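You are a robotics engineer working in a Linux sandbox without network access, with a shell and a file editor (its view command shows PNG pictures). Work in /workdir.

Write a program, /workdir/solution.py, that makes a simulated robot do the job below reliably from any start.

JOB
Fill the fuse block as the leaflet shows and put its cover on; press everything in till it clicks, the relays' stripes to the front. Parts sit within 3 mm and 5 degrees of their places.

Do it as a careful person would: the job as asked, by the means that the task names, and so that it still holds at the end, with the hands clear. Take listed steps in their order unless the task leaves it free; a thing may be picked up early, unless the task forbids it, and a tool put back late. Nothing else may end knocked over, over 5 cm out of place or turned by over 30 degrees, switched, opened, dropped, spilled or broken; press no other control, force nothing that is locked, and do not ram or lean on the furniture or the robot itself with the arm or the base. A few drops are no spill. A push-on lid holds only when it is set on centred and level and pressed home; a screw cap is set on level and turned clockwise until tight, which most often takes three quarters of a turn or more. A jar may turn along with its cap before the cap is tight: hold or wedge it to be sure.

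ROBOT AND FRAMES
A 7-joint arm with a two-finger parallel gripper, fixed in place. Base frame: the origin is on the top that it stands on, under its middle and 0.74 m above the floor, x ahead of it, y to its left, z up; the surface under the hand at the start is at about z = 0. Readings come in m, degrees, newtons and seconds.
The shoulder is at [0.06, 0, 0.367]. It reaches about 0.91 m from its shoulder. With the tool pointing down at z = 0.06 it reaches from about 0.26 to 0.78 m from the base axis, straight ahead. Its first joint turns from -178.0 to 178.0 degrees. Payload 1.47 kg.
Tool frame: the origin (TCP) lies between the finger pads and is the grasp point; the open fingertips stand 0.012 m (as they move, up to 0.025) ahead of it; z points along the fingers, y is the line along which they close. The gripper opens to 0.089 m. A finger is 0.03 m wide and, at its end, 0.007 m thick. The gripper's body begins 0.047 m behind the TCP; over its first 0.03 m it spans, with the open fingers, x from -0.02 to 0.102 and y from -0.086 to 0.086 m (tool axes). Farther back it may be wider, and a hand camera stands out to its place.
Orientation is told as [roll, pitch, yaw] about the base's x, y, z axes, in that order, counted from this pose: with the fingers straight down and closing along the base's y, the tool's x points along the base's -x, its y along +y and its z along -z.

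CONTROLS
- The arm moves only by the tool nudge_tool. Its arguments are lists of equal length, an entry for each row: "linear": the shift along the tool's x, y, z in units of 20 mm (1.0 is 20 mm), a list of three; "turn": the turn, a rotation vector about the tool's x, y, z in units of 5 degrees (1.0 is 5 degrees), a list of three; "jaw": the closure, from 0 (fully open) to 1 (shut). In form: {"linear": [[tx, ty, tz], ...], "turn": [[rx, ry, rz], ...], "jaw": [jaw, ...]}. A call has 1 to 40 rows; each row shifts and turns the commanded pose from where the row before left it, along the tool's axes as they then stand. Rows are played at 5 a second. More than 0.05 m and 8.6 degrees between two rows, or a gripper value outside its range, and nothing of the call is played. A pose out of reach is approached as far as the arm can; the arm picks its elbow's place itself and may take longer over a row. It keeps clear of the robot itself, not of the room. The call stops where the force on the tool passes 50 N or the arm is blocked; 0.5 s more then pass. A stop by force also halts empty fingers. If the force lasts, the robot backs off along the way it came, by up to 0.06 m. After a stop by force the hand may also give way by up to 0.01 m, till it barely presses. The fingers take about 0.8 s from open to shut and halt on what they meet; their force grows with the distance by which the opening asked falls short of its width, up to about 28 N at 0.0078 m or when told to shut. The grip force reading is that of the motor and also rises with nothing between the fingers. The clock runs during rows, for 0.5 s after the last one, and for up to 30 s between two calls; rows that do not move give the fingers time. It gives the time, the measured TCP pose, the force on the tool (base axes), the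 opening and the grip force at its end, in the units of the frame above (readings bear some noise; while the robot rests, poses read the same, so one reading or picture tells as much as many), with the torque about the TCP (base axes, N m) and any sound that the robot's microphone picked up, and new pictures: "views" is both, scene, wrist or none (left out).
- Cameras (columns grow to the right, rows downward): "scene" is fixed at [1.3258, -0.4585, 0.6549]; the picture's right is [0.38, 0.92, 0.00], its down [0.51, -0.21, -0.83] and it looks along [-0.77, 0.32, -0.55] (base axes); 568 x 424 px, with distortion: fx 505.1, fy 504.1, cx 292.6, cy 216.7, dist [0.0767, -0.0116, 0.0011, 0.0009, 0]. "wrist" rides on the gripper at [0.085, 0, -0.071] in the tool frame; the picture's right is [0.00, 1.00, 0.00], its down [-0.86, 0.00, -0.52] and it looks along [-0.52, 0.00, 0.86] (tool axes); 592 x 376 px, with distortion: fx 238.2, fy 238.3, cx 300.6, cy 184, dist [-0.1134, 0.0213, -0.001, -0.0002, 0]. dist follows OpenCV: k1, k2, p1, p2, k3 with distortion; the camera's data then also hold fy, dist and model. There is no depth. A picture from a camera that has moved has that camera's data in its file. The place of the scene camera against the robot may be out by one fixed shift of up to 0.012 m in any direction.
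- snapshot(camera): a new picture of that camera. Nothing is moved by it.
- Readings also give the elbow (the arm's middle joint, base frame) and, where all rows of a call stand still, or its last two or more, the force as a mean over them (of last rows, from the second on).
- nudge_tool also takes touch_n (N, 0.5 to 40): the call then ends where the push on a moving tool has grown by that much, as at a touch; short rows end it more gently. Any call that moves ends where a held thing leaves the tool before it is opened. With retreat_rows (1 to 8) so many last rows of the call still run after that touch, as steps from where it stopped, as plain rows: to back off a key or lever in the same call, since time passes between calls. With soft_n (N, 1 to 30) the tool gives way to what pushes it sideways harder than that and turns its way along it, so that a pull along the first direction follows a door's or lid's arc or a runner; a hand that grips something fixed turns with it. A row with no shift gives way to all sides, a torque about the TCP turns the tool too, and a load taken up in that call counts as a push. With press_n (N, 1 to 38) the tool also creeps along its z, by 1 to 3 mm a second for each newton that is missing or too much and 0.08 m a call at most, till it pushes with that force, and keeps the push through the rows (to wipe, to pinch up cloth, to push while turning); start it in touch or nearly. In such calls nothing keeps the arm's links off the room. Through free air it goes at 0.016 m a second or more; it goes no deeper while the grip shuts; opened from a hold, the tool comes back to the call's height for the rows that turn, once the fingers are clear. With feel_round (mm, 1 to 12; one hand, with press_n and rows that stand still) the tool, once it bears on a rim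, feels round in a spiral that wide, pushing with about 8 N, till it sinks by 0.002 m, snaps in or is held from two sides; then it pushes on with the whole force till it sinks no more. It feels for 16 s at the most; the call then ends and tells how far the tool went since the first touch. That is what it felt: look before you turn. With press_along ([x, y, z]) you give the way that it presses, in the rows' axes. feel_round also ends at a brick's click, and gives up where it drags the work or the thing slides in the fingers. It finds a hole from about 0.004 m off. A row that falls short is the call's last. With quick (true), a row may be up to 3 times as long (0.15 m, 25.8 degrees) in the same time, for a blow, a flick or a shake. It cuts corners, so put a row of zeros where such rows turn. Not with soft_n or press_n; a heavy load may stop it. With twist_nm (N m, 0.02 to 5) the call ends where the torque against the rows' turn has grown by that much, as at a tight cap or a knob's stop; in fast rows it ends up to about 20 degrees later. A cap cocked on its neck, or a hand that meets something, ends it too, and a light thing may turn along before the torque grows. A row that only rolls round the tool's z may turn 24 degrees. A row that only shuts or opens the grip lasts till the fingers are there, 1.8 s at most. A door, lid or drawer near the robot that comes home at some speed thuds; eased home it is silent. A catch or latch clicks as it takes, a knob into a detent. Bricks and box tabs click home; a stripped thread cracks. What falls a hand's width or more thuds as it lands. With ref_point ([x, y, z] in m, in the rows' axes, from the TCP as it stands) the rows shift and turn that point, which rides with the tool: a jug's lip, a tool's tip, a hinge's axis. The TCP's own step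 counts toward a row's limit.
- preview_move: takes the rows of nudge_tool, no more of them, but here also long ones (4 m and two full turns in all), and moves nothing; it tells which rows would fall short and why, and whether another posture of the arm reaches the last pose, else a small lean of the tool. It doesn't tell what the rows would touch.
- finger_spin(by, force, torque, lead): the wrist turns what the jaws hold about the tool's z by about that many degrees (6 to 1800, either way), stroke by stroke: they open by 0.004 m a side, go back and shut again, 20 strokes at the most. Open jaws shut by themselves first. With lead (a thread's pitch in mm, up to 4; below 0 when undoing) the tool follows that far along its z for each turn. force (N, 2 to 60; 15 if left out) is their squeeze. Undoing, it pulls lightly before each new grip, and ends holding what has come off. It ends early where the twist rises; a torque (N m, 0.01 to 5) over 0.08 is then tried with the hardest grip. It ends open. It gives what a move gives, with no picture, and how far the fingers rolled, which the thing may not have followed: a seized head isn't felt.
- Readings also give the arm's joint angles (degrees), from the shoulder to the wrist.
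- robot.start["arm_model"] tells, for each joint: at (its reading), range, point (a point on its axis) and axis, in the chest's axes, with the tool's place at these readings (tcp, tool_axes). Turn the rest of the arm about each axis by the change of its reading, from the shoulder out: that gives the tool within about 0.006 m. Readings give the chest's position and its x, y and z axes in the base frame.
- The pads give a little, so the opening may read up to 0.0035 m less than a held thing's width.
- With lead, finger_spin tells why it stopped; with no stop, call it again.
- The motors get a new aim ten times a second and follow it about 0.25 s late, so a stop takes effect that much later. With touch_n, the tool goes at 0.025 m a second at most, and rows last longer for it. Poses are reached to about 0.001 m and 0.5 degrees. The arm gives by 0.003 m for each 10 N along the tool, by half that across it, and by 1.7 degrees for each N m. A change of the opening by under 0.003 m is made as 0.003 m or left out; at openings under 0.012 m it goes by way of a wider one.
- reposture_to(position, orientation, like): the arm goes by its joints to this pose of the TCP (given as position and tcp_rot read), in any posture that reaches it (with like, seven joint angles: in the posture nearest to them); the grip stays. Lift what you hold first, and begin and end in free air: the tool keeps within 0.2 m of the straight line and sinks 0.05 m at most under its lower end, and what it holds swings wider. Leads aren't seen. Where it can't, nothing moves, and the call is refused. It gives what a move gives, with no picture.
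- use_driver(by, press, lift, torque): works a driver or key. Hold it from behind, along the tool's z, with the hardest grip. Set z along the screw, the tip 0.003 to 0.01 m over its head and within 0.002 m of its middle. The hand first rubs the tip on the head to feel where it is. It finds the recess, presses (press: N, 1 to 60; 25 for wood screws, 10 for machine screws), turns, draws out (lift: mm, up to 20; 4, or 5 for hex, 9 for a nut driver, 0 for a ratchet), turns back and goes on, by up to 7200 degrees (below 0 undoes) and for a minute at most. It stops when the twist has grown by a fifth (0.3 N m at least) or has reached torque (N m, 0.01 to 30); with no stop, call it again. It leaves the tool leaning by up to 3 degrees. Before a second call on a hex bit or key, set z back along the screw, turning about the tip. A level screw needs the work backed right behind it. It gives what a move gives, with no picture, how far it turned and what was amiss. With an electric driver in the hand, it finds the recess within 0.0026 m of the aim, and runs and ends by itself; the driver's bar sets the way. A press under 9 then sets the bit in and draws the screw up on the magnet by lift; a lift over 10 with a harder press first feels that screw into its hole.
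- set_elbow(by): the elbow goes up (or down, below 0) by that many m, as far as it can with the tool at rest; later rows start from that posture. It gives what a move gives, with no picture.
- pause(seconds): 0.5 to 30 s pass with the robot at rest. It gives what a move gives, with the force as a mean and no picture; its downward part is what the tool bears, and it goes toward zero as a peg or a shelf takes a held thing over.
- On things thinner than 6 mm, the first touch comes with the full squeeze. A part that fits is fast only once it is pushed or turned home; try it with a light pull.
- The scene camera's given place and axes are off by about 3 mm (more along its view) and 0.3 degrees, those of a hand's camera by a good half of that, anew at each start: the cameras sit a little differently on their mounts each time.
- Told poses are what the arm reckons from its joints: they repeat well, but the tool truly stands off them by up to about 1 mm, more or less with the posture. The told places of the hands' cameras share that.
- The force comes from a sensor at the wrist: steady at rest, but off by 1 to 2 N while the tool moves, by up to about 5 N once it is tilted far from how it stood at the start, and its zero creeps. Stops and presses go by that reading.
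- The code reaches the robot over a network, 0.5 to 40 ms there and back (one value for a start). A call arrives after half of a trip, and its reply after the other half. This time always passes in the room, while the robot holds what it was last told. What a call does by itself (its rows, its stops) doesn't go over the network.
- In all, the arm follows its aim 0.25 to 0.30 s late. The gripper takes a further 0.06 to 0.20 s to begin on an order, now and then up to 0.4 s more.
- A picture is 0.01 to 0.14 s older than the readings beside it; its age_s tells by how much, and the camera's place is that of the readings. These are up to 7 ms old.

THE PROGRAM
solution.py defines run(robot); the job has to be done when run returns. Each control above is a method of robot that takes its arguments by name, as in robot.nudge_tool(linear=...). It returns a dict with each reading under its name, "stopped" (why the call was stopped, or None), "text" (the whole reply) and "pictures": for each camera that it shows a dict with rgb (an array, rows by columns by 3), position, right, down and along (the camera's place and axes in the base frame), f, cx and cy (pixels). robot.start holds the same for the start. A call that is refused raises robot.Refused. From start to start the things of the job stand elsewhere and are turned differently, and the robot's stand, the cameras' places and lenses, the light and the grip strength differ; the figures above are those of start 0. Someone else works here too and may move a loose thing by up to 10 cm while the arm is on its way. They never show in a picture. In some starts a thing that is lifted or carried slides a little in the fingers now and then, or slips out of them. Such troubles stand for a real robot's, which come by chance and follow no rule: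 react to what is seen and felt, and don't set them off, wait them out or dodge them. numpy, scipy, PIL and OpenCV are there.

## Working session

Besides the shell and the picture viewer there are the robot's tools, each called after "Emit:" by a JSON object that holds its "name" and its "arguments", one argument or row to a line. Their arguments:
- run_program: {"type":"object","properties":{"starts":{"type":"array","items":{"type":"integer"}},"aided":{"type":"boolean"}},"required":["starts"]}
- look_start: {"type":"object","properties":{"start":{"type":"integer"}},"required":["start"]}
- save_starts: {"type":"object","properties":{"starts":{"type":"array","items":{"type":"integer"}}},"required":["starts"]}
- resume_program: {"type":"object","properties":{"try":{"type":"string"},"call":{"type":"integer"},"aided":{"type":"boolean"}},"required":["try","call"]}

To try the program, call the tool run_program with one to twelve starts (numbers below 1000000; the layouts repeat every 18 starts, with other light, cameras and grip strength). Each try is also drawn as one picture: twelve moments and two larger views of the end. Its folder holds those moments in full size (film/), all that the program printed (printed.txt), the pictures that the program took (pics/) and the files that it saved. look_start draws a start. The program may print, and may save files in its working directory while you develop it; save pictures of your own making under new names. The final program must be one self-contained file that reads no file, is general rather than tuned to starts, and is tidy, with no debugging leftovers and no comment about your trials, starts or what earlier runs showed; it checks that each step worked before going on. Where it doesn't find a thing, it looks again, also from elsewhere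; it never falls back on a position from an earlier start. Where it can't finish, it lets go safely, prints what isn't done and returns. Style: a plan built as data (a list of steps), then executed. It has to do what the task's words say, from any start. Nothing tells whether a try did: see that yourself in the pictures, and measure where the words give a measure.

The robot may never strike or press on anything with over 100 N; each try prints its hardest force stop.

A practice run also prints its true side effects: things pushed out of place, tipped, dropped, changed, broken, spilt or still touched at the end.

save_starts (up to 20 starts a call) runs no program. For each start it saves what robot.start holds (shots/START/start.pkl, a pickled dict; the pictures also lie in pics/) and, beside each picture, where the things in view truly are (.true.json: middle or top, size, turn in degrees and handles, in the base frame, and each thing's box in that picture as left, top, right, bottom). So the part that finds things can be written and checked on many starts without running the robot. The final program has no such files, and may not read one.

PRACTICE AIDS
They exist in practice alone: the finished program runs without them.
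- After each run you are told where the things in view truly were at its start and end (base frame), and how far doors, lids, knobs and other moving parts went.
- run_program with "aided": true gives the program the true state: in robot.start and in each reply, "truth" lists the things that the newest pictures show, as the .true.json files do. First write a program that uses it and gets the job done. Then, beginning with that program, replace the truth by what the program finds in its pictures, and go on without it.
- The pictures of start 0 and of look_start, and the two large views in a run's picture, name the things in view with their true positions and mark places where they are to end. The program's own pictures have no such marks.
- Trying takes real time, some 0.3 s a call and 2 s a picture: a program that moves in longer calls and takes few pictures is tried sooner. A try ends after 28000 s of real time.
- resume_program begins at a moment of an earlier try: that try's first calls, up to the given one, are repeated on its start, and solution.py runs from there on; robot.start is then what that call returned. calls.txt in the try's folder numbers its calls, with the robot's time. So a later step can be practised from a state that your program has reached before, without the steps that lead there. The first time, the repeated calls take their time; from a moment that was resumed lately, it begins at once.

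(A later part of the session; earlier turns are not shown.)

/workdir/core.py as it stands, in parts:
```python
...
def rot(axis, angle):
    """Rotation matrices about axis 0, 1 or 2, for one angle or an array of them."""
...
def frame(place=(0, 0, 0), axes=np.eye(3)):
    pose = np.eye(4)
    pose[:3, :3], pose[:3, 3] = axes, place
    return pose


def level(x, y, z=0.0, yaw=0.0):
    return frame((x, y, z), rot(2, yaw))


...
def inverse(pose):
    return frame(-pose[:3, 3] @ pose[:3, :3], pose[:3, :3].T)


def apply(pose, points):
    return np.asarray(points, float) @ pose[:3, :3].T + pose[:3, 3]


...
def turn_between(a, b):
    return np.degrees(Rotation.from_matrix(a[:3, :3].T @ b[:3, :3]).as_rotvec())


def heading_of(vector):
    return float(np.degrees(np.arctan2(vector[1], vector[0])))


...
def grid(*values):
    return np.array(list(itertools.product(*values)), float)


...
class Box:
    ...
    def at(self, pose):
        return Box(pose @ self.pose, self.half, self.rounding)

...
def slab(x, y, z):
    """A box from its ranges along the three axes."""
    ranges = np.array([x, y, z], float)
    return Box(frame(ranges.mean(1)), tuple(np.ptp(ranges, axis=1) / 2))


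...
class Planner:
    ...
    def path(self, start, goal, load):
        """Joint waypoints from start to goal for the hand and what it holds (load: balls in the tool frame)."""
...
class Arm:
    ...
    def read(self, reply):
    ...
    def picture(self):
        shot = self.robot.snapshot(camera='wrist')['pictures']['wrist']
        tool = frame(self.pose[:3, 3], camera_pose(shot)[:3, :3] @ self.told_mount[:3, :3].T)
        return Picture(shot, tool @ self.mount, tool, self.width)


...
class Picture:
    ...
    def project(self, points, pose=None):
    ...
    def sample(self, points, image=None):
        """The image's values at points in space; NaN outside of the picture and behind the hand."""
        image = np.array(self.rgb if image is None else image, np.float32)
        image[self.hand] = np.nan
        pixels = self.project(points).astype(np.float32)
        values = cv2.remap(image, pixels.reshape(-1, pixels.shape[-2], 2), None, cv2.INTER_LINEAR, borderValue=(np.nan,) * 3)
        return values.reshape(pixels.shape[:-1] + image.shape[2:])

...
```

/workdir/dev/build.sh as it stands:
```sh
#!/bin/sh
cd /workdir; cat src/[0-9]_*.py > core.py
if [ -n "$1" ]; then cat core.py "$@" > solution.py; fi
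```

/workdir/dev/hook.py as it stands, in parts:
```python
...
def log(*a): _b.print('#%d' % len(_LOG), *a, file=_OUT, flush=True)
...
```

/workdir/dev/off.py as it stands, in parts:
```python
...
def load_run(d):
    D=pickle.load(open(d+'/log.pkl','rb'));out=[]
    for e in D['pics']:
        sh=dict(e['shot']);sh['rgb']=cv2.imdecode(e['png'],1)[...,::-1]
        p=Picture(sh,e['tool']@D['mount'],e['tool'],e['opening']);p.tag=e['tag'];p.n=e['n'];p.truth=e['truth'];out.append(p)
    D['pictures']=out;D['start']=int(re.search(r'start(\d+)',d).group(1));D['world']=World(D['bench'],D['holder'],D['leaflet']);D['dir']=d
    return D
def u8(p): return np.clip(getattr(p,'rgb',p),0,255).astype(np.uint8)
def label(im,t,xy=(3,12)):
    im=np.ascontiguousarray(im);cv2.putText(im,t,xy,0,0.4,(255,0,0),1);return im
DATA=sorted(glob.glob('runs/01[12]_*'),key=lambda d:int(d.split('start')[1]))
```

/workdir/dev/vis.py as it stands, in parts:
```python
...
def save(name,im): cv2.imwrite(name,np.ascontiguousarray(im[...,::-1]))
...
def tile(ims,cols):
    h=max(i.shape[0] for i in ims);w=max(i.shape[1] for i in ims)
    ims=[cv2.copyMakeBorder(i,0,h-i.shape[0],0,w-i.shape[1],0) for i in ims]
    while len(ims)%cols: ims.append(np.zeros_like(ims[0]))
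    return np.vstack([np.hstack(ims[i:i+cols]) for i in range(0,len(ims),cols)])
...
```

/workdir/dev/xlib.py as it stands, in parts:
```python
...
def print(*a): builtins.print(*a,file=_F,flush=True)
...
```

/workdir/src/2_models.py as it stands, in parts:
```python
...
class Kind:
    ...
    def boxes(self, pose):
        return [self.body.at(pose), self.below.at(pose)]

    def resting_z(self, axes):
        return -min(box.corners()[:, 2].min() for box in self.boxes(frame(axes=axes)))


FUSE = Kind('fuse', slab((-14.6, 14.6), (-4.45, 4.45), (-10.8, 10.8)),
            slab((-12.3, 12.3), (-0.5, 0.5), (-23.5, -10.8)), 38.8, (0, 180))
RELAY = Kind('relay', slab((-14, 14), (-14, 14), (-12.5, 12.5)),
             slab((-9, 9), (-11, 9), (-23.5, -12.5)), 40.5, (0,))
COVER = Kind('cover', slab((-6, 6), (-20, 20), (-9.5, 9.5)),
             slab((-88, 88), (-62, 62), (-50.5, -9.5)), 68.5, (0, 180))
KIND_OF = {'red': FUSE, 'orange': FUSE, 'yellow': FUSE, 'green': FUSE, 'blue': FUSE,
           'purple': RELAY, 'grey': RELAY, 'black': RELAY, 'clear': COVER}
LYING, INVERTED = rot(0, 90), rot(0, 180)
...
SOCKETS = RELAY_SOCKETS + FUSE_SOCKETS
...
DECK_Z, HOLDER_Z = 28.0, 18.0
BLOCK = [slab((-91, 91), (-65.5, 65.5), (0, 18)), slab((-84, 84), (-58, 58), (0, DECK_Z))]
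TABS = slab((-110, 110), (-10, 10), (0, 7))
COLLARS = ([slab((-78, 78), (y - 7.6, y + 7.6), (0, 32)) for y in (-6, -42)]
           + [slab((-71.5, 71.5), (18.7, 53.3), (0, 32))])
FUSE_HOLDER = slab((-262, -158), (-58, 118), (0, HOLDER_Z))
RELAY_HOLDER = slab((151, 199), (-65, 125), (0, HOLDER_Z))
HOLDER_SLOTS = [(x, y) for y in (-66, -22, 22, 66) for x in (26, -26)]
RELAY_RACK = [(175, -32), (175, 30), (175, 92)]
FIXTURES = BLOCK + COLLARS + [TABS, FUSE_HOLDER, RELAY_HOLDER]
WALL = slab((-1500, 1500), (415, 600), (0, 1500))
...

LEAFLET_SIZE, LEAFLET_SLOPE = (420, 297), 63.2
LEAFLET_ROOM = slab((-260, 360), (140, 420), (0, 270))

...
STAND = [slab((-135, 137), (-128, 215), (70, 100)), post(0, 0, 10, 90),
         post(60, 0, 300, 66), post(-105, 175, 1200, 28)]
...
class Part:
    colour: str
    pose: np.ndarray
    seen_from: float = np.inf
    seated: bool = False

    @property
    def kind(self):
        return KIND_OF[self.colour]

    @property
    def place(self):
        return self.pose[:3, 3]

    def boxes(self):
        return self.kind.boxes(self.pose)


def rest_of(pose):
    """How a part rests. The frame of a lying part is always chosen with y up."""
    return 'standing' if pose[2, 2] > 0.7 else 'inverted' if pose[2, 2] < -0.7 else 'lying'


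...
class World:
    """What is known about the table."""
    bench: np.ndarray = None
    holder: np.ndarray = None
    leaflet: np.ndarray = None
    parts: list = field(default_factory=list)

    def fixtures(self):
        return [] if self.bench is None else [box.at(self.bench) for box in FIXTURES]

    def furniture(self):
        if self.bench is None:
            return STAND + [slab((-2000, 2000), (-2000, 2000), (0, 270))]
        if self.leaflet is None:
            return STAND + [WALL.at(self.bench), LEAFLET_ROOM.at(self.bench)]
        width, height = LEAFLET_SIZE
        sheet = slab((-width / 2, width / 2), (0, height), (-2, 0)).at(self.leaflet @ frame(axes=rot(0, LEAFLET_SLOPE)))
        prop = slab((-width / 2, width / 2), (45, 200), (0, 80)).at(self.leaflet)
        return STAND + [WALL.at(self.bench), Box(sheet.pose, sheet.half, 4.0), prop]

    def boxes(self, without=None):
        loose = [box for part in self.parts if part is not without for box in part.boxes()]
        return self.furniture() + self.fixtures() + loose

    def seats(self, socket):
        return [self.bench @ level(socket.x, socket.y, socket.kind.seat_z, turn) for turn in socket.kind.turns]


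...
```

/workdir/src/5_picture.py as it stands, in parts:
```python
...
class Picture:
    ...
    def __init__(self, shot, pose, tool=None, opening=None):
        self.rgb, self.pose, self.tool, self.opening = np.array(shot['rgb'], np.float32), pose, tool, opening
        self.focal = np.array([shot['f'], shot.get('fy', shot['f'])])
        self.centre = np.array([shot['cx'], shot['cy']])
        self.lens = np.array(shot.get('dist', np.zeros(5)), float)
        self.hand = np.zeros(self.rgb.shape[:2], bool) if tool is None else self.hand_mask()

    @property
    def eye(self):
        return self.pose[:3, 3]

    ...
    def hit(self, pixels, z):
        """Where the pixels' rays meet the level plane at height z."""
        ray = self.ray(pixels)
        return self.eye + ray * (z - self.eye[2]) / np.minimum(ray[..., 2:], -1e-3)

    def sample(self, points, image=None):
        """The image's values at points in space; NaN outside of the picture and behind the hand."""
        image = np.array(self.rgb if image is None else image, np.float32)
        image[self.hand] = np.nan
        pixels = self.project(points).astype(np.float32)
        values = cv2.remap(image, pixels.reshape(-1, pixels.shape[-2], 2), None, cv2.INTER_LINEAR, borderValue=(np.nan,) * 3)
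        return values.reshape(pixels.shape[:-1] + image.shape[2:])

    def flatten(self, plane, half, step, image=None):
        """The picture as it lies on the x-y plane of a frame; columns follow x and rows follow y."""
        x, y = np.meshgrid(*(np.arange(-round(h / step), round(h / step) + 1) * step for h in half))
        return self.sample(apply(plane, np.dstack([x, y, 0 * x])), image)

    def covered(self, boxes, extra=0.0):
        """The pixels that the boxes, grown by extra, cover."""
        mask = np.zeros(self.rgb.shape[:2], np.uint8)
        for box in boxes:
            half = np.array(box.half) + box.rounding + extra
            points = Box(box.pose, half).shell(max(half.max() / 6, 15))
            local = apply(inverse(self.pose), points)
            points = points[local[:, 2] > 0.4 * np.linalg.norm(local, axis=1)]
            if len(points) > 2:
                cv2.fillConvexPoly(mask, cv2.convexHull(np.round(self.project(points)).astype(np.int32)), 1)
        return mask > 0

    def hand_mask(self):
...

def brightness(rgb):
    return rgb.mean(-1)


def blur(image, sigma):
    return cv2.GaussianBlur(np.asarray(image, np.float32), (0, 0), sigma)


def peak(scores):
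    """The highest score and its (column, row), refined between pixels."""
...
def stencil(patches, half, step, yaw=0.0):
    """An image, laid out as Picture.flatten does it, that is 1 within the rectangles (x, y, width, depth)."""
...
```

View /workdir/v/a.png

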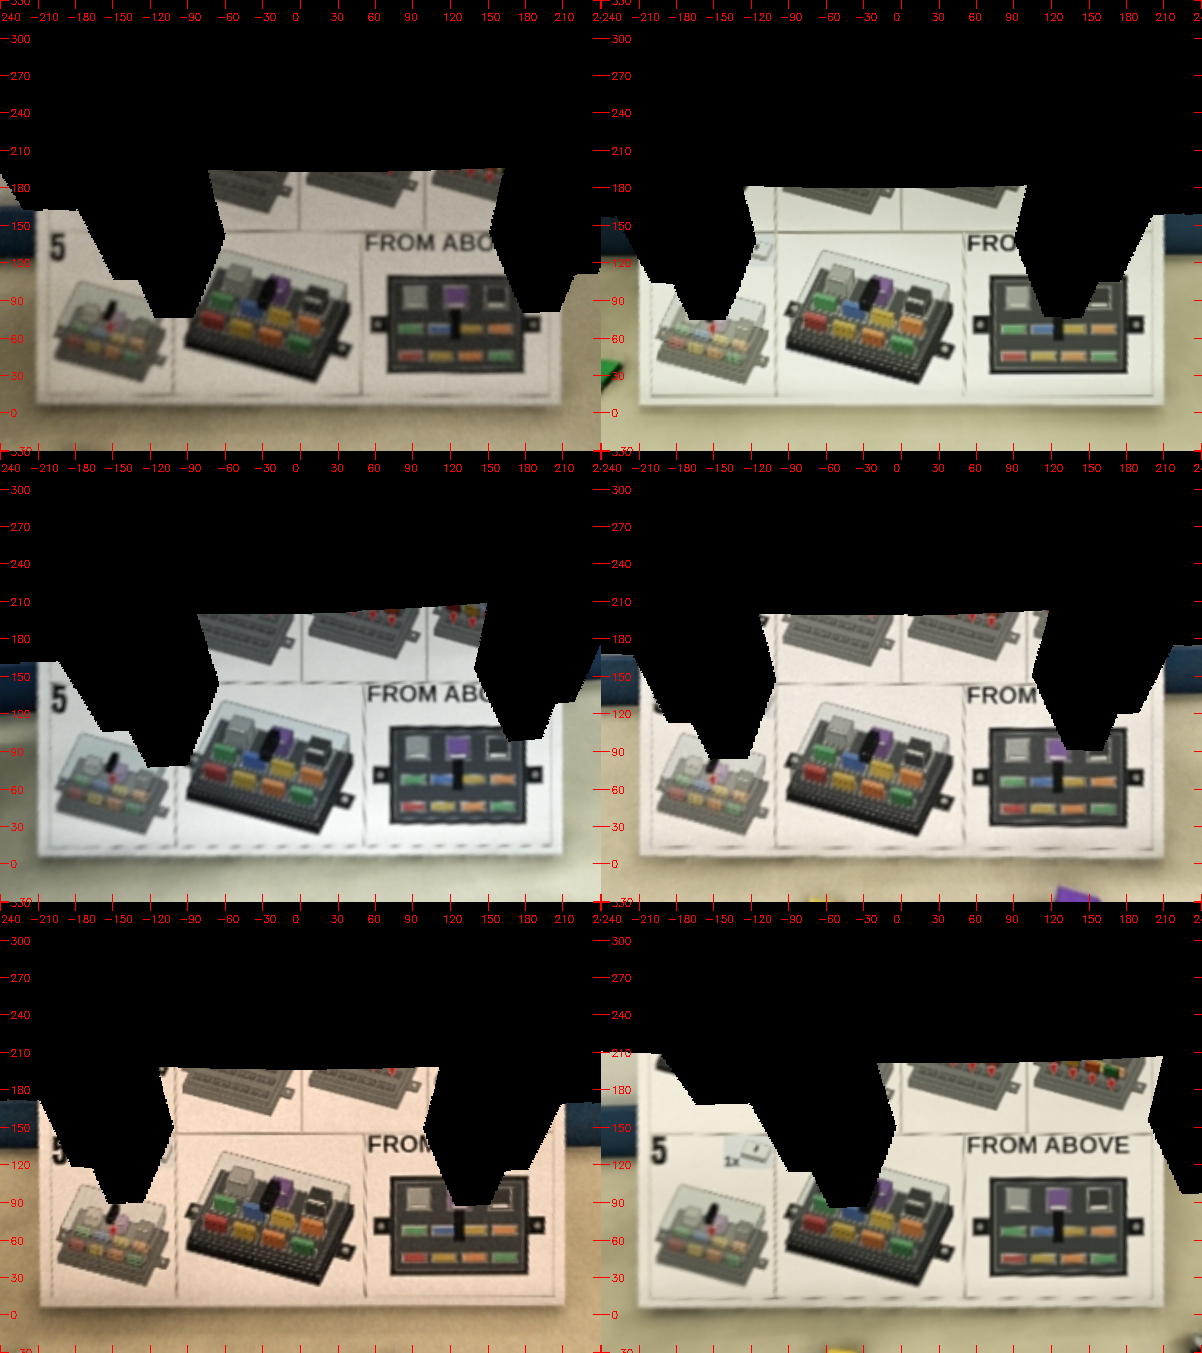

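```bash
cd /workdir; cat > dev/c1.py <<'E'
from off import *
np.set_printoptions(precision=2,suppress=True,linewidth=190)
def chroma(c): return np.log(c[...,[0,2]]/c[...,[1]])
for d in DATA:
    D=load_run(d);B=D['bench']
    L=[t for p in D['pictures'] for t in p.truth or [] if 'leaflet' in t['name']];t=L[0];T=level(t['centre'][0]*1e3,t['centre'][1]*1e3,0,t['yaw'])@level(0,-100)@frame(axes=rot(0,60))
    tab=[];pap=[];blk=[]
    for p in D['pictures']:
        v=p.sample(apply(B,grid(range(-150,130,10),range(-250,-80,10),(0,))));v=v[np.isfinite(v[:,0])]
        if len(v)>100: tab.append(np.median(v,0))
        v=p.sample(apply(T,grid(range(60,190,5),(20,25,118),(0,))));v=v[np.isfinite(v[:,0])]
        if len(v)>30: pap.append(np.median(v,0))
        v=p.sample(apply(B,grid(range(-80,80,5),range(-50,50,5),(28,))));v=v[np.isfinite(v[:,0])]
        if len(v)>300: blk.append(np.median(v,0))
    print(D['start'],*['%s %s+-%s G%d-%d'%(n,np.median(chroma(np.array(a)),0),chroma(np.array(a)).std(0),np.min(a,0)[1],np.max(a,0)[1]) for n,a in (('tab',tab),('pap',pap),('blk',blk))])
E
python3 dev/c1.py; python3 - <<'E'
import sys;sys.path.insert(0,'dev')
from off import *
ims=[]
for d in DATA:
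    D=load_run(d)
    for p in D['pictures']:
        if p.tag!='close': continue
        for t in p.truth or []:
            c=np.array(t['centre'])*1e3
            if 'relay' in t['name'] and t['tilt']==90 and np.linalg.norm(c-p.eye)<260:
                u,v=p.project(c).round().astype(int)
                if 40<u<552 and 40<v<300: ims.append(label(cv2.resize(u8(p)[v-40:v+40,u-40:u+40],None,fx=2,fy=2,interpolation=cv2.INTER_CUBIC),'%d %d'%(D['start'],np.linalg.norm(c-p.eye))))
vis.save('v/a.png',vis.tile(ims[:45],9));print(len(ims))
E
```

```text
0 tab [ 0.02 -0.12]+-[0.   0.01] G188-214 pap [ 0.   -0.03]+-[0. 0.] G217-222 blk [-0.07  0.05]+-[0.   0.01] G40-53
1 tab [ 0.03 -0.18]+-[0.   0.02] G169-201 pap [ 0.02 -0.03]+-[0. 0.] G221-248 blk [-0.07  0.05]+-[0.01 0.01] G43-59
2 tab [ 0.06 -0.18]+-[0.   0.01] G160-195 pap [ 0.04 -0.08]+-[0.   0.01] G164-223 blk [-0.02  0.02]+-[0.01 0.01] G27-51
4 tab [ 0.01 -0.16]+-[0.   0.01] G183-242 pap [-0.01 -0.07]+-[0. 0.] G226-229 blk [-0.07 -0.04]+-[0.01 0.01] G45-68
5 tab [-0.01 -0.08]+-[0. 0.] G184-240 pap [-0.02 -0.01]+-[0.01 0.01] G213-254 blk [-0.14  0.15]+-[0.01 0.01] G33-59
6 tab [ 0.05 -0.17]+-[0.   0.01] G185-205 pap [ 0.03 -0.05]+-[0. 0.] G223-236 blk [-0.03  0.02]+-[0.01 0.01] G37-63
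9 tab [ 0.14 -0.21]+-[0.   0.01] G180-220 pap [ 0.12 -0.12]+-[0.02 0.01] G210-239 blk [ 0.08 -0.07]+-[0.   0.01] G39-63
10 tab [ 0.05 -0.26]+-[0.   0.02] G166-201 pap [ 0.03 -0.09]+-[0.   0.01] G207-227 blk [-0.05 -0.02]+-[0.01 0.  ] G35-53
11 tab [ 0.09 -0.24]+-[0.01 0.03] G123-166 pap [ 0.05 -0.09]+-[0.   0.01] G174-201 blk [0.03 0.  ]+-[0.01 0.01] G16-36
12 tab [ 0.06 -0.22]+-[0.01 0.02] G163-191 pap [ 0.03 -0.07]+-[0.   0.01] G196-216 blk [-0.   -0.06]+-[0.   0.01] G21-35
13 tab [ 0.03 -0.15]+-[0.   0.01] G162-193 pap [ 0.02 -0.04]+-[0. 0.] G193-217 blk [-0.03  0.04]+-[0.01 0.01] G24-49
14 tab [ 0.03 -0.11]+-[0.   0.02] G176-210 pap [ 0.01 -0.01]+-[0. 0.] G208-249 blk [-0.06  0.11]+-[0.   0.01] G40-65
15 tab [ 0.05 -0.13]+-[0.01 0.01] G202-251 pap [ 0.01 -0.05]+-[0.01 0.02] G246-255 blk [-0.01  0.  ]+-[0.01 0.01] G55-81
16 tab [ 0.01 -0.15]+-[0.   0.01] G191-213 pap [ 0.   -0.07]+-[0. 0.] G209-227 blk [-0.1   0.02]+-[0.01 0.01] G42-57
17 tab [ 0.02 -0.19]+-[0.03 0.08] G64-177 pap [-0.01 -0.03]+-[0.   0.01] G234-250 blk [-0.09  0.07]+-[0.01 0.01] G45-60
30
```

View /workdir/v/a.png

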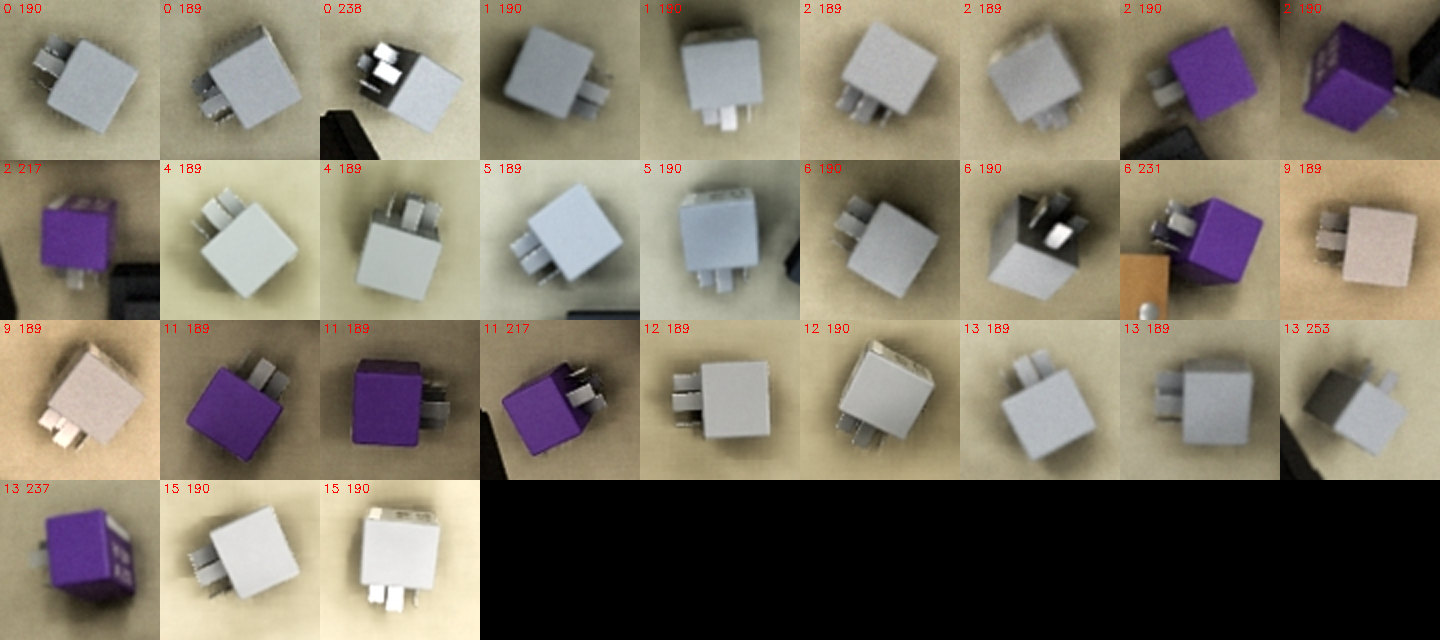

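```bash
cd /workdir; python3 - <<'E'
s=open('src/2_models.py').read()
s=s.replace("""LEAFLET_SIZE, LEAFLET_SLOPE = (420, 297), 63.2
""","""SHEET_PLANE = frame(axes=rot(0, 60))
SHEET = slab((-210, 210), (6, 306), (-2, 0))
SHEET_PROP = slab((-210, 210), (45, 197), (0, 70))
""")
s=s.replace("""        width, height = LEAFLET_SIZE
        sheet = slab((-width / 2, width / 2), (0, height), (-2, 0)).at(self.leaflet @ frame(axes=rot(0, LEAFLET_SLOPE)))
        prop = slab((-width / 2, width / 2), (45, 200), (0, 80)).at(self.leaflet)
        return STAND + [WALL.at(self.bench), Box(sheet.pose, sheet.half, 4.0), prop]
""","""        sheet = Box(self.leaflet @ SHEET_PLANE @ SHEET.pose, SHEET.half, 4.0)
        return STAND + [WALL.at(self.bench), sheet, SHEET_PROP.at(self.leaflet)]
""")
s=s.replace("""    seen_from: float = np.inf
    seated: bool = False
""","""    pictures: list = field(default_factory=list)
    certainty: float = 0.0
    seated: bool = False
""")
s=s.replace("""    parts: list = field(default_factory=list)

    def fixtures""","""    white: np.ndarray = None
    parts: list = field(default_factory=list)
    barred: list = field(default_factory=list)

    def fixtures""")
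open('src/2_models.py','w').write(s)
s=open('src/5_picture.py').read()
s=s.replace("""        self.hand = np.zeros(self.rgb.shape[:2], bool) if tool is None else self.hand_mask()
""","""        self.hand = np.zeros(self.rgb.shape[:2], bool) if tool is None else self.hand_mask()
        self.slopes = {}
""")
s=s.replace("""    def covered(""","""    def gradients(self, sigma):
        \"\"\"The colour gradients along columns and rows, relative to the local brightness; NaN behind the hand.\"\"\"
        if sigma not in self.slopes:
            smooth, light = blur(self.rgb, sigma), blur(brightness(self.rgb), 4)[..., None] + 25
            self.slopes[sigma] = [np.where(self.hand[..., None], np.float32('nan'), np.gradient(smooth, axis=axis) / light)
                                  for axis in (1, 0)]
        return self.slopes[sigma]

    def covered(""")
s=s.replace("""        pixels = self.project(points).astype(np.float32)
        values = cv2.remap(image, pixels.reshape(-1, pixels.shape[-2], 2), None, cv2.INTER_LINEAR, borderValue=(np.nan,) * 3)
        return values.reshape(pixels.shape[:-1] + image.shape[2:])
""","""        return lookup(image, self.project(points))
""")
s=s.replace("""def brightness(rgb):""","""def lookup(image, pixels):
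    rows = pixels.astype(np.float32).reshape(len(pixels), -1, 2)
    values = cv2.remap(image, rows, None, cv2.INTER_LINEAR, borderValue=(np.nan,) * 3)
    return values.reshape(pixels.shape[:-1] + image.shape[2:])


def brightness(rgb):""")
s+='''# ---------------------------------------------------------------- the leaflet

PLAN_VIEW = level(126, 71)
HUES = {'red': 358, 'orange': 24, 'yellow': 48, 'green': 130, 'blue': 222, 'purple': 273}


def locate_leaflet(pictures, bench):
    """Fits the sheet's border, which is whiter than the table: (score up to 1, pose)."""
    foot = [(x, 6, 0, 1) for x in np.linspace(-200, 200, 21)]
    sides = [(-210 * inward, y, inward, 0) for inward in (1, -1) for y in np.linspace(12, 100, 8)]
    border = np.array(foot + sides, float)
    pairs = apply(SHEET_PLANE, [np.column_stack([border[:, :2] + by * border[:, 2:], np.zeros(len(border))]) for by in (4, -4)])
    blues = [np.log(blur(picture.rgb[..., 2], 0.7) + 20) for picture in pictures]

    def scores(guesses):
        points = apply(bench, np.einsum('mij,snj->msni', rot(2, guesses[:, 2]), pairs) + (guesses * (1, 1, 0))[:, None, None])
        steps = np.array([-np.diff(picture.sample(points, blue), axis=1)[:, 0] for picture, blue in zip(pictures, blues)])
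        return np.nansum(np.clip(steps / 0.2, -0.5, 1), axis=(0, 2)) / np.maximum(np.isfinite(steps).sum((0, 2)), len(border) * 0.7)

    best = np.array([30.0, 205.0, 0.0])
    for reach, step in (((210, 90, 14), (30, 3, 1)), ((60, 6, 1.5), (2, 1.5, 0.5)), ((4, 3, 0.6), (1, 0.5, 0.2))):
        guesses = best + grid(*(np.arange(-r, r + s / 2, s) for r, s in zip(reach, step)))
        merit = scores(guesses)
        best = guesses[merit >= merit.max() - 0.003].mean(0) if step[0] == 1 else guesses[merit.argmax()]
    return merit.max(), bench @ level(best[0], best[1], 0, best[2])


def hue_distance(hue, colour):
    return np.abs((hue - HUES[colour] + 180) % 360 - 180)


def read_plan_view(picture, leaflet):
    """Reads the leaflet's view from above: (the paper's colour, the colour for each socket), or None."""
    step, reach, half = 0.5, 20, np.array([62, 47])
    plane = leaflet @ SHEET_PLANE @ PLAN_VIEW
    dark = np.nan_to_num(picture.flatten(plane, half + reach, step, -brightness(picture.rgb)), nan=-picture.rgb.max())
    score, place, scale = max(((*peak(cv2.matchTemplate(dark, stencil([(0, 0, 182 * scale, 131 * scale)], half, step),
                                                        cv2.TM_CCOEFF_NORMED)), scale)
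                               for scale in np.arange(0.5, 0.66, 0.01)), key=lambda match: match[0])
    plane = plane @ level(*(place * step - reach))

    def colour_at(xs, ys):
        return np.median(picture.sample(apply(plane, grid(xs, ys, (0,)) * scale)), axis=0)

    paper = colour_at(range(-80, 81, 10), (-78, 74))
    seen = np.array([colour_at(s.x + np.linspace(-8, 8, 9), s.y + np.linspace(-1, 1, 3) * s.kind.half[1] / 3) for s in SOCKETS])
    if score < 0.6 or np.isnan(seen).any() or np.isnan(paper).any():
        return None
    hue, saturation, value = cv2.cvtColor(np.float32(seen / paper)[None], cv2.COLOR_RGB2HSV)[0].T
    colours = {}
    for socket, h, s, v in zip(SOCKETS, hue, saturation, value):
        choices = [colour for colour in HUES if KIND_OF[colour] is socket.kind]
        plain = socket.kind is RELAY and s < 0.2
        colours[socket] = ('grey' if v > 0.47 else 'black') if plain else min(choices, key=lambda c: hue_distance(h, c))
    return paper / paper.mean(), colours


'''
open('src/5_picture.py','w').write(s)
E
cat > src/6_parts.py <<'E'
# ---------------------------------------------------------------- seeing the parts

def box_edges(box, weight=1.0):
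    """Rows of (start, end, two adjoining faces, weight). A face is its normal times its width beside the edge."""
    half, rows = np.array(box.half), []
    for axis, a, b in itertools.product(range(3), (-1, 1), (-1, 1)):
        along, u, v = np.eye(3)[[axis, (axis + 1) % 3, (axis + 2) % 3]]
        middle = box.pose[:3, 3] + (a * u + b * v) * half
        rows.append(np.r_[middle - along * half, middle + along * half, 2 * a * u * (half @ v), 2 * b * v * (half @ u),
                          weight * np.sqrt(2 * half[axis])])
    return rows


def blade_edges(x, y, across, width, top, length):
    side, down, face = np.array(across) * width / 2, -Z * length, np.cross(across, Z) * width
    root = np.array([x, y, top])
    ends = [(root - side, root - side + down), (root + side, root + side + down), (root - side + down, root + side + down)]
    return [np.r_[a, b, face, -face, 0.7 * np.sqrt(np.linalg.norm(b - a))] for a, b in ends]


BODY_EDGES = {FUSE: np.array(box_edges(FUSE.body)), RELAY: np.array(box_edges(RELAY.body)),
              COVER: np.array(box_edges(COVER.body, 1.5) + box_edges(COVER.below))}
PIN_EDGES = {
    FUSE: np.vstack([blade_edges(x, 0, X, 8, -10.8, 12.7) for x in (-8.25, 8.25)]),
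    RELAY: np.vstack([blade_edges(x, y, across, 6.3, -12.5, 11)
                      for x, y, across in ((-8.55, 0, Y), (8.55, 0, Y), (0, 8.55, X), (0, -7.6, Y))]),
    COVER: np.zeros((0, 13))}
EDGE_SAMPLES = np.linspace(0.12, 0.88, 6)[:, None]


def edge_support(picture, kind, poses, pins=True, sigma=0.8):
    """For each pose: the weighted sum of the contrast along the part's visible edges, and the sum of the weights."""
    edges = np.vstack([BODY_EDGES[kind], PIN_EDGES[kind]]) if pins else BODY_EDGES[kind]
    points = edges[:, None, :3] + EDGE_SAMPLES * (edges[:, None, 3:6] - edges[:, None, :3])
    axes, places = poses[:, :3, :3], poses[:, :3, 3]
    sight = np.einsum('mji,mj->mi', axes, picture.eye - places)[:, None] - points.mean(1)
    facing = np.maximum((sight * edges[:, 6:9]).sum(2), (sight * edges[:, 9:12]).sum(2))
    weights = np.clip(facing * picture.focal[0] / (sight ** 2).sum(2) / 4, 0, 1) * edges[:, 12]
    pixels = picture.project((points.reshape(-1, 3) @ axes.transpose(0, 2, 1) + places[:, None]).reshape(-1, *points.shape))
    course = pixels[:, :, -1:] - pixels[:, :, :1]
    course /= np.linalg.norm(course, axis=3, keepdims=True) + 1e-6
    by_column, by_row = (lookup(gradient, pixels) for gradient in picture.gradients(sigma))
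    across = by_column * course[..., 1:] - by_row * course[..., :1]
    valid = np.isfinite(across[..., 0])
    if pins and kind is not COVER:
        first = len(BODY_EDGES[kind])
        bounds = (np.array([-1, 1])[:, None, None, None, None] * (kind.half + 0.5) - points[first:]) / (sight[:, first:, None] + 1e-9)
        valid[:, first:] &= np.maximum(bounds.min(0).max(3), 0) > bounds.max(0).min(3)
    halves = np.where(valid[..., None], across, 0).reshape(*weights.shape, 2, 3, 3).sum(3)
    counts = valid.reshape(*weights.shape, 2, 3).sum(3)
    contrast = np.linalg.norm(halves, axis=3) / np.maximum(counts, 1) * (sigma + 0.7) / 1.5
    weights = weights[..., None] * counts / 6
    return (weights * contrast / (contrast + 0.07)).sum((1, 2)), weights.sum((1, 2))


def evidence(pictures, kind, poses, **options):
    """Grows with each edge that is seen and falls with each that is missing."""
    sums = [edge_support(picture, kind, poses, **options) for picture in pictures]
    return sum(support - 0.3 * weight for support, weight in sums)


def clarity(picture, kind, pose):
    """The mean contrast (0 to 1) along the body's edges."""
    support, weight = edge_support(picture, kind, pose[None], pins=False)
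    return float(support[0] / max(weight[0], 8))


def varied(pose, changes, axes=np.eye(3)):
    """Copies of a pose, shifted and turned about its origin; changes are given along the axes."""
    poses = np.tile(pose, (len(changes), 1, 1))
    poses[:, :3, 3] += changes[:, :3] @ axes.T
    poses[:, :3, :3] = Rotation.from_rotvec(np.radians(changes[:, 3:]) @ axes.T).as_matrix() @ pose[:3, :3]
    return poses


def refine(pictures, kind, pose, doubt, axes=np.eye(3), rounds=6, count=70, **options):
    """Improves a pose within the doubt (three shifts, three turns) by sampling: (evidence, pose)."""
    random, doubt = np.random.default_rng(0), np.array(doubt, float)
    mean, spread = np.zeros(6), np.diag(doubt ** 2)
    for _ in range(rounds):
        changes = np.vstack([mean, random.multivariate_normal(mean, spread, count)]) * (doubt > 0)
        merit = evidence(pictures, kind, varied(pose, changes, axes), **options)
        best = changes[np.argsort(0.1 * ((changes / (doubt + 1e-9)) ** 2).sum(1) - merit)[:count // 7]]
        mean, spread = best.mean(0), 0.75 * np.cov(best.T) + 0.25 * spread
    pose = varied(pose, mean[None], axes)
    return float(evidence(pictures, kind, pose, **options)[0]), pose[0]


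def stripe_contrast(picture, pose):
    """How much lighter the place of a relay's stripe is than the top on both sides of it."""
    rows = picture.sample(apply(pose, grid((-12.8, -9.3, -5.6), np.linspace(-9, 9, 10), (12.5,))[:, [1, 0, 2]]), picture.rgb[..., 1])
    outer, stripe, inner = np.log(rows.reshape(3, -1) + 30)
    return float(np.nan_to_num(np.percentile(stripe - np.minimum(outer, inner) / 2 - (outer + inner) / 4, 30)))


def ground_z(world, place):
    """The height of whatever fixed thing lies under a place."""
    local = apply(inverse(world.bench), place)[:2]
    return max([0.0] + [2 * box.half[2] for box in FIXTURES
                        if box is not TABS and (np.abs(local - box.pose[:2, 3]) < box.half[:2]).all()])


def resting_guesses(world, picture, kind, pixel):
    """Ways in which a part that is seen at a pixel may rest; their yaw is still open."""
    guesses = []
    for axes in {FUSE: [LYING], RELAY: [LYING, np.eye(3), INVERTED], COVER: [np.eye(3)]}[kind]:
        height = kind.resting_z(axes)
        for ground in (0.0, HOLDER_Z, 32.0):
            place = picture.hit(pixel, ground + height + (kind.half[2] / 2 if kind is RELAY else 0)) * (1, 1, 0)
            if abs(ground_z(world, place) - ground) < 5 or (ground == 0 and ground_z(world, place) < 20):
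                guesses.append(frame(place + Z * (ground + height), axes))
    slots = [(world.bench, RELAY_RACK)] if kind is RELAY else [(world.holder, HOLDER_SLOTS)] if kind is FUSE else []
    for origin, places in slots:
        for x, y in places:
            pose = origin @ level(x, y, HOLDER_Z + kind.half[2])
            if np.linalg.norm(picture.hit(pixel, pose[2, 3] + 5)[:2] - pose[:2, 3]) < 9:
                guesses.append(pose)
    return guesses


def fit_part(pictures, kind, guesses):
    """The best of the guesses in every direction: (its lead over any other way of resting, pose)."""
    fits = []
    for guess in guesses:
        reach = 5 if len(pictures) == 1 else 7.5
        shifts, step = np.arange(-reach, reach + 1, 2.5), 5 if kind is COVER else 10
        poses = varied(guess, grid(shifts, shifts, (0,), (0,), (0,), range(0, 180, step)))
        rough = poses[evidence(pictures, kind, poses, pins=False, sigma=1.6).argmax()]
        for turn in (0,) if kind is COVER else (0, 90) if rest_of(guess) == 'lying' or kind is FUSE else (0,):
            start = varied(rough, np.array([[0, 0, 0, 0, 0, turn]]))[0]
            _, pose = refine(pictures, kind, start, (1.5, 1.5, 0, 0, 0, 5), pins=False)
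            fits += directions(pictures, kind, pose)
    fits.sort(key=lambda fit: -fit[0])
    others = [merit for merit, pose in fits if np.linalg.norm(turn_between(pose, fits[0][1])) > 40]
    return fits[0][0] - max(others, default=0.0), fits[0][1]


def directions(pictures, kind, pose):
    """(evidence, pose) for each way round in which a body with this outline may be meant."""
    if rest_of(pose) == 'lying':
        rolls = range(0, 360, 90) if kind is RELAY else (0,)
        return [(evidence(pictures, kind, np.array([turned @ level(0, 0, 0, roll) for roll in rolls])).max(), turned)
                for turned in (pose, pose @ frame(axes=rot(1, 180)))]
    merit = evidence(pictures, kind, pose[None], pins=False)[0]
    if kind is not RELAY or rest_of(pose) == 'inverted':
        return [(merit, pose)]
    return [(merit + 25 * sum(np.clip(stripe_contrast(picture, turned), -0.1, 0.3) for picture in pictures), turned)
            for turned in (pose @ level(0, 0, 0, turn) for turn in range(0, 360, 90))]


def colour_masks(picture, world):
    """For each colour of a part, the pixels that show it on or over the table."""
    rgb = blur(picture.rgb / world.white, 0.7)
    hue, saturation, value = np.moveaxis(cv2.cvtColor(rgb, cv2.COLOR_RGB2HSV), -1, 0)
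    table = picture.covered([slab((-520, 600), (-392, 340), (-1, 0)).at(world.bench)])
    seated = [box for part in world.parts if part.seated for box in part.boxes()]
    free = table & ~picture.hand & ~picture.covered(world.furniture() + seated, 3)
    block = picture.covered([box.at(world.bench) for box in BLOCK + COLLARS + [TABS]], 2)
    wood = picture.covered([box.at(world.bench) for box in (FUSE_HOLDER, RELAY_HOLDER)], 2)
    bare = free & ~block & ~wood
    if bare.sum() < 500:
        return {}, free
    tone, tint = np.median(value[bare]), np.median(saturation[bare])
    vivid = saturation * (value + 10) / tone
    masks = {colour: (hue_distance(hue, colour) < 26) & (saturation > 0.17) & (vivid > 0.13) for colour in ('green', 'blue', 'purple')}
    masks['blue'] &= saturation > 0.35
    masks['red'] = (hue_distance(hue, 'red') < 12) & (saturation > 0.17) & (vivid > 0.15)
    warm = (vivid > tint + 0.17) & (~wood | (saturation > 0.8) & (value > 0.8 * tone))
    masks['orange'], masks['yellow'] = warm & (hue > 10) & (hue < 36), warm & (hue >= 36) & (hue < 66)
    masks['black'] = (value < 0.3 * tone) & (saturation < 0.4) & ~block
    blueness = blur(np.log((rgb[..., 2] + 10) / (rgb[..., :2].mean(2) + 10)), 1.2)
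    bare &= (saturation < tint + 0.15) & (value > 0.5 * tone)
    around = blur(blueness * bare, 30) / (blur(bare, 30) + 1e-6)
    masks['grey'] = (blueness > around + 0.4 * tint) & (blueness < 0.2) & (saturation < 0.2) & (value > 0.35 * tone) & ~block
    return {colour: mask & free for colour, mask in masks.items()}, free


def blobs(picture, masks):
    """(colour, middle pixel) of each patch that has about the size of a part."""
    found = []
    for colour, mask in masks.items():
        mask = cv2.morphologyEx(np.uint8(mask), cv2.MORPH_CLOSE, np.ones((3, 3)))
        mask = cv2.morphologyEx(mask, cv2.MORPH_OPEN, np.ones((5, 5) if colour == 'grey' else (3, 3)))
        _, _, stats, middles = cv2.connectedComponentsWithStats(mask)
        for area, pixel in zip(stats[1:, cv2.CC_STAT_AREA], middles[1:]):
            corner, right, down = picture.hit(pixel + np.array([(0, 0), (1, 0), (0, 1)]), 20)
            sight = corner - picture.eye
            size = area * abs(np.cross(right - corner, down - corner) @ sight) / np.linalg.norm(sight)
            if np.linalg.norm(sight) < 520 and 200 < size < (1100 if KIND_OF[colour] is FUSE else 1900):
                found.append((colour, pixel))
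    return found


E
dev/build.sh; cat > dev/l3.py <<'E'
from off import *
out={}
for d in DATA:
    D=load_run(d);t0=time.time()
    L=[t for p in D['pictures'] for t in p.truth or [] if 'leaflet' in t['name']];t=L[0];T=level(t['centre'][0]*1e3,t['centre'][1]*1e3,0,t['yaw'])@level(0,-100)
    ps=[p for p in D['pictures'] if p.tag=='leaflet'];o=[]
    for s in ([D['pictures'][0]],D['pictures'][:4],ps[:1]):
        if not s: continue
        sc,P=locate_leaflet(s,D['bench']);e=inverse(T)@P;o.append('%.2f %s %.1f'%(sc,e[:2,3],heading_of(e[:,0])))
    rs=[read_plan_view(p,P) for p in D['pictures']]
    rd={}
    for p,r in zip(D['pictures'],rs):
        if r: rd.setdefault(''.join(c[:2] if c[0] in 'gb' and i<3 else c[0] for i,c in enumerate(r[1].values())),[]).append(int(np.linalg.norm(p.eye-apply(P@SHEET_PLANE,(126,71,0)))));wh=r[0]
    out[d]=(P,wh if rd else np.ones(3))
    print(D['start'],o,rd,'%.1fs'%(time.time()-t0))
pickle.dump(out,open('dev/leaf.pkl','wb'))
E
python3 dev/l3.py
```

```text
0 ['0.50 [103.8  66.2] 0.6', '0.89 [114.1   1.8] 0.7'] {} 2.3s
1 ['0.81 [ 1.5 -1.8] 0.6', '0.84 [-137.9    0.2] 0.7'] {} 2.1s
2 ['0.81 [-0.6 -0.2] -1.0', '1.00 [-3.7 -2.3] 0.2', '1.00 [-3.9  0.2] -0.7'] {'grpblgbyoryog': [331]} 2.5s
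4 ['0.49 [-42.3  37.7] -13.2', '0.76 [-41.   71.9] -8.3', '1.00 [-3.1 -0.1] -0.9'] {'grpblgbyoryog': [328]} 2.2s
5 ['0.93 [ 5.1 -1.1] 0.0', '1.00 [-1.4  0.4] -0.4', '1.00 [-1.5  0.6] -0.2'] {'grpblgbyoryog': [317]} 2.4s
6 ['0.81 [-4.6 -0.9] -1.6', '1.00 [-3.2 -0.9] -1.6', '1.00 [-2.3 -0.5] -0.8'] {'grpblgbyoryog': [318]} 2.4s
9 ['0.43 [116.4 -77.4] 15.7', '1.00 [-2.6  0.1] -0.9', '1.00 [ 0.9 -0. ] 0.0'] {'grpblgbyoryog': [323]} 2.3s
10 ['0.39 [282.6 -45.3] 14.5', '1.00 [-0.6 -1.5] 0.6', '1.00 [ 3.3 -0.3] 1.1'] {'grpblgbyoryog': [320]} 2.0s
11 ['0.81 [-5.7  0.4] -1.5', '1.00 [-0.9  2.2] 0.3', '0.74 [ 43.1 111.9] -4.6'] {} 2.2s
12 ['0.97 [ 2.6 -1.6] 0.2', '1.00 [-1.7 -0. ] -0.5', '1.00 [-1.5  0.2] -0.7'] {'grpblgbyoryog': [419, 323]} 2.2s
13 ['0.81 [-2.3 -1.9] -0.4', '1.00 [-1.6  0.8] -0.9', '1.00 [ 1.4 -0.4] 0.2'] {} 2.0s
14 ['0.48 [ -87.8 -104.8] -15.5', '1.00 [ 0.1 -0.3] 0.6', '0.64 [43.3 64.2] 5.5'] {} 1.9s
15 ['0.63 [-184.3  -32.4] 14.2', '1.00 [-2.4 -1.3] -0.3', '1.00 [-2.7  1.1] -0.1'] {'grpblgbyoryog': [386, 358]} 2.0s
16 ['0.55 [98.4 -1.4] -1.0', '0.87 [61.8 -0.5] 0.2', '1.00 [ 3.  -0.3] 0.8'] {'grpblgbyoryog': [326, 357]} 2.2s
17 ['0.85 [-5.5  0.4] -0.7', '0.86 [85.3  4.9] 0.7'] {} 1.6s
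```

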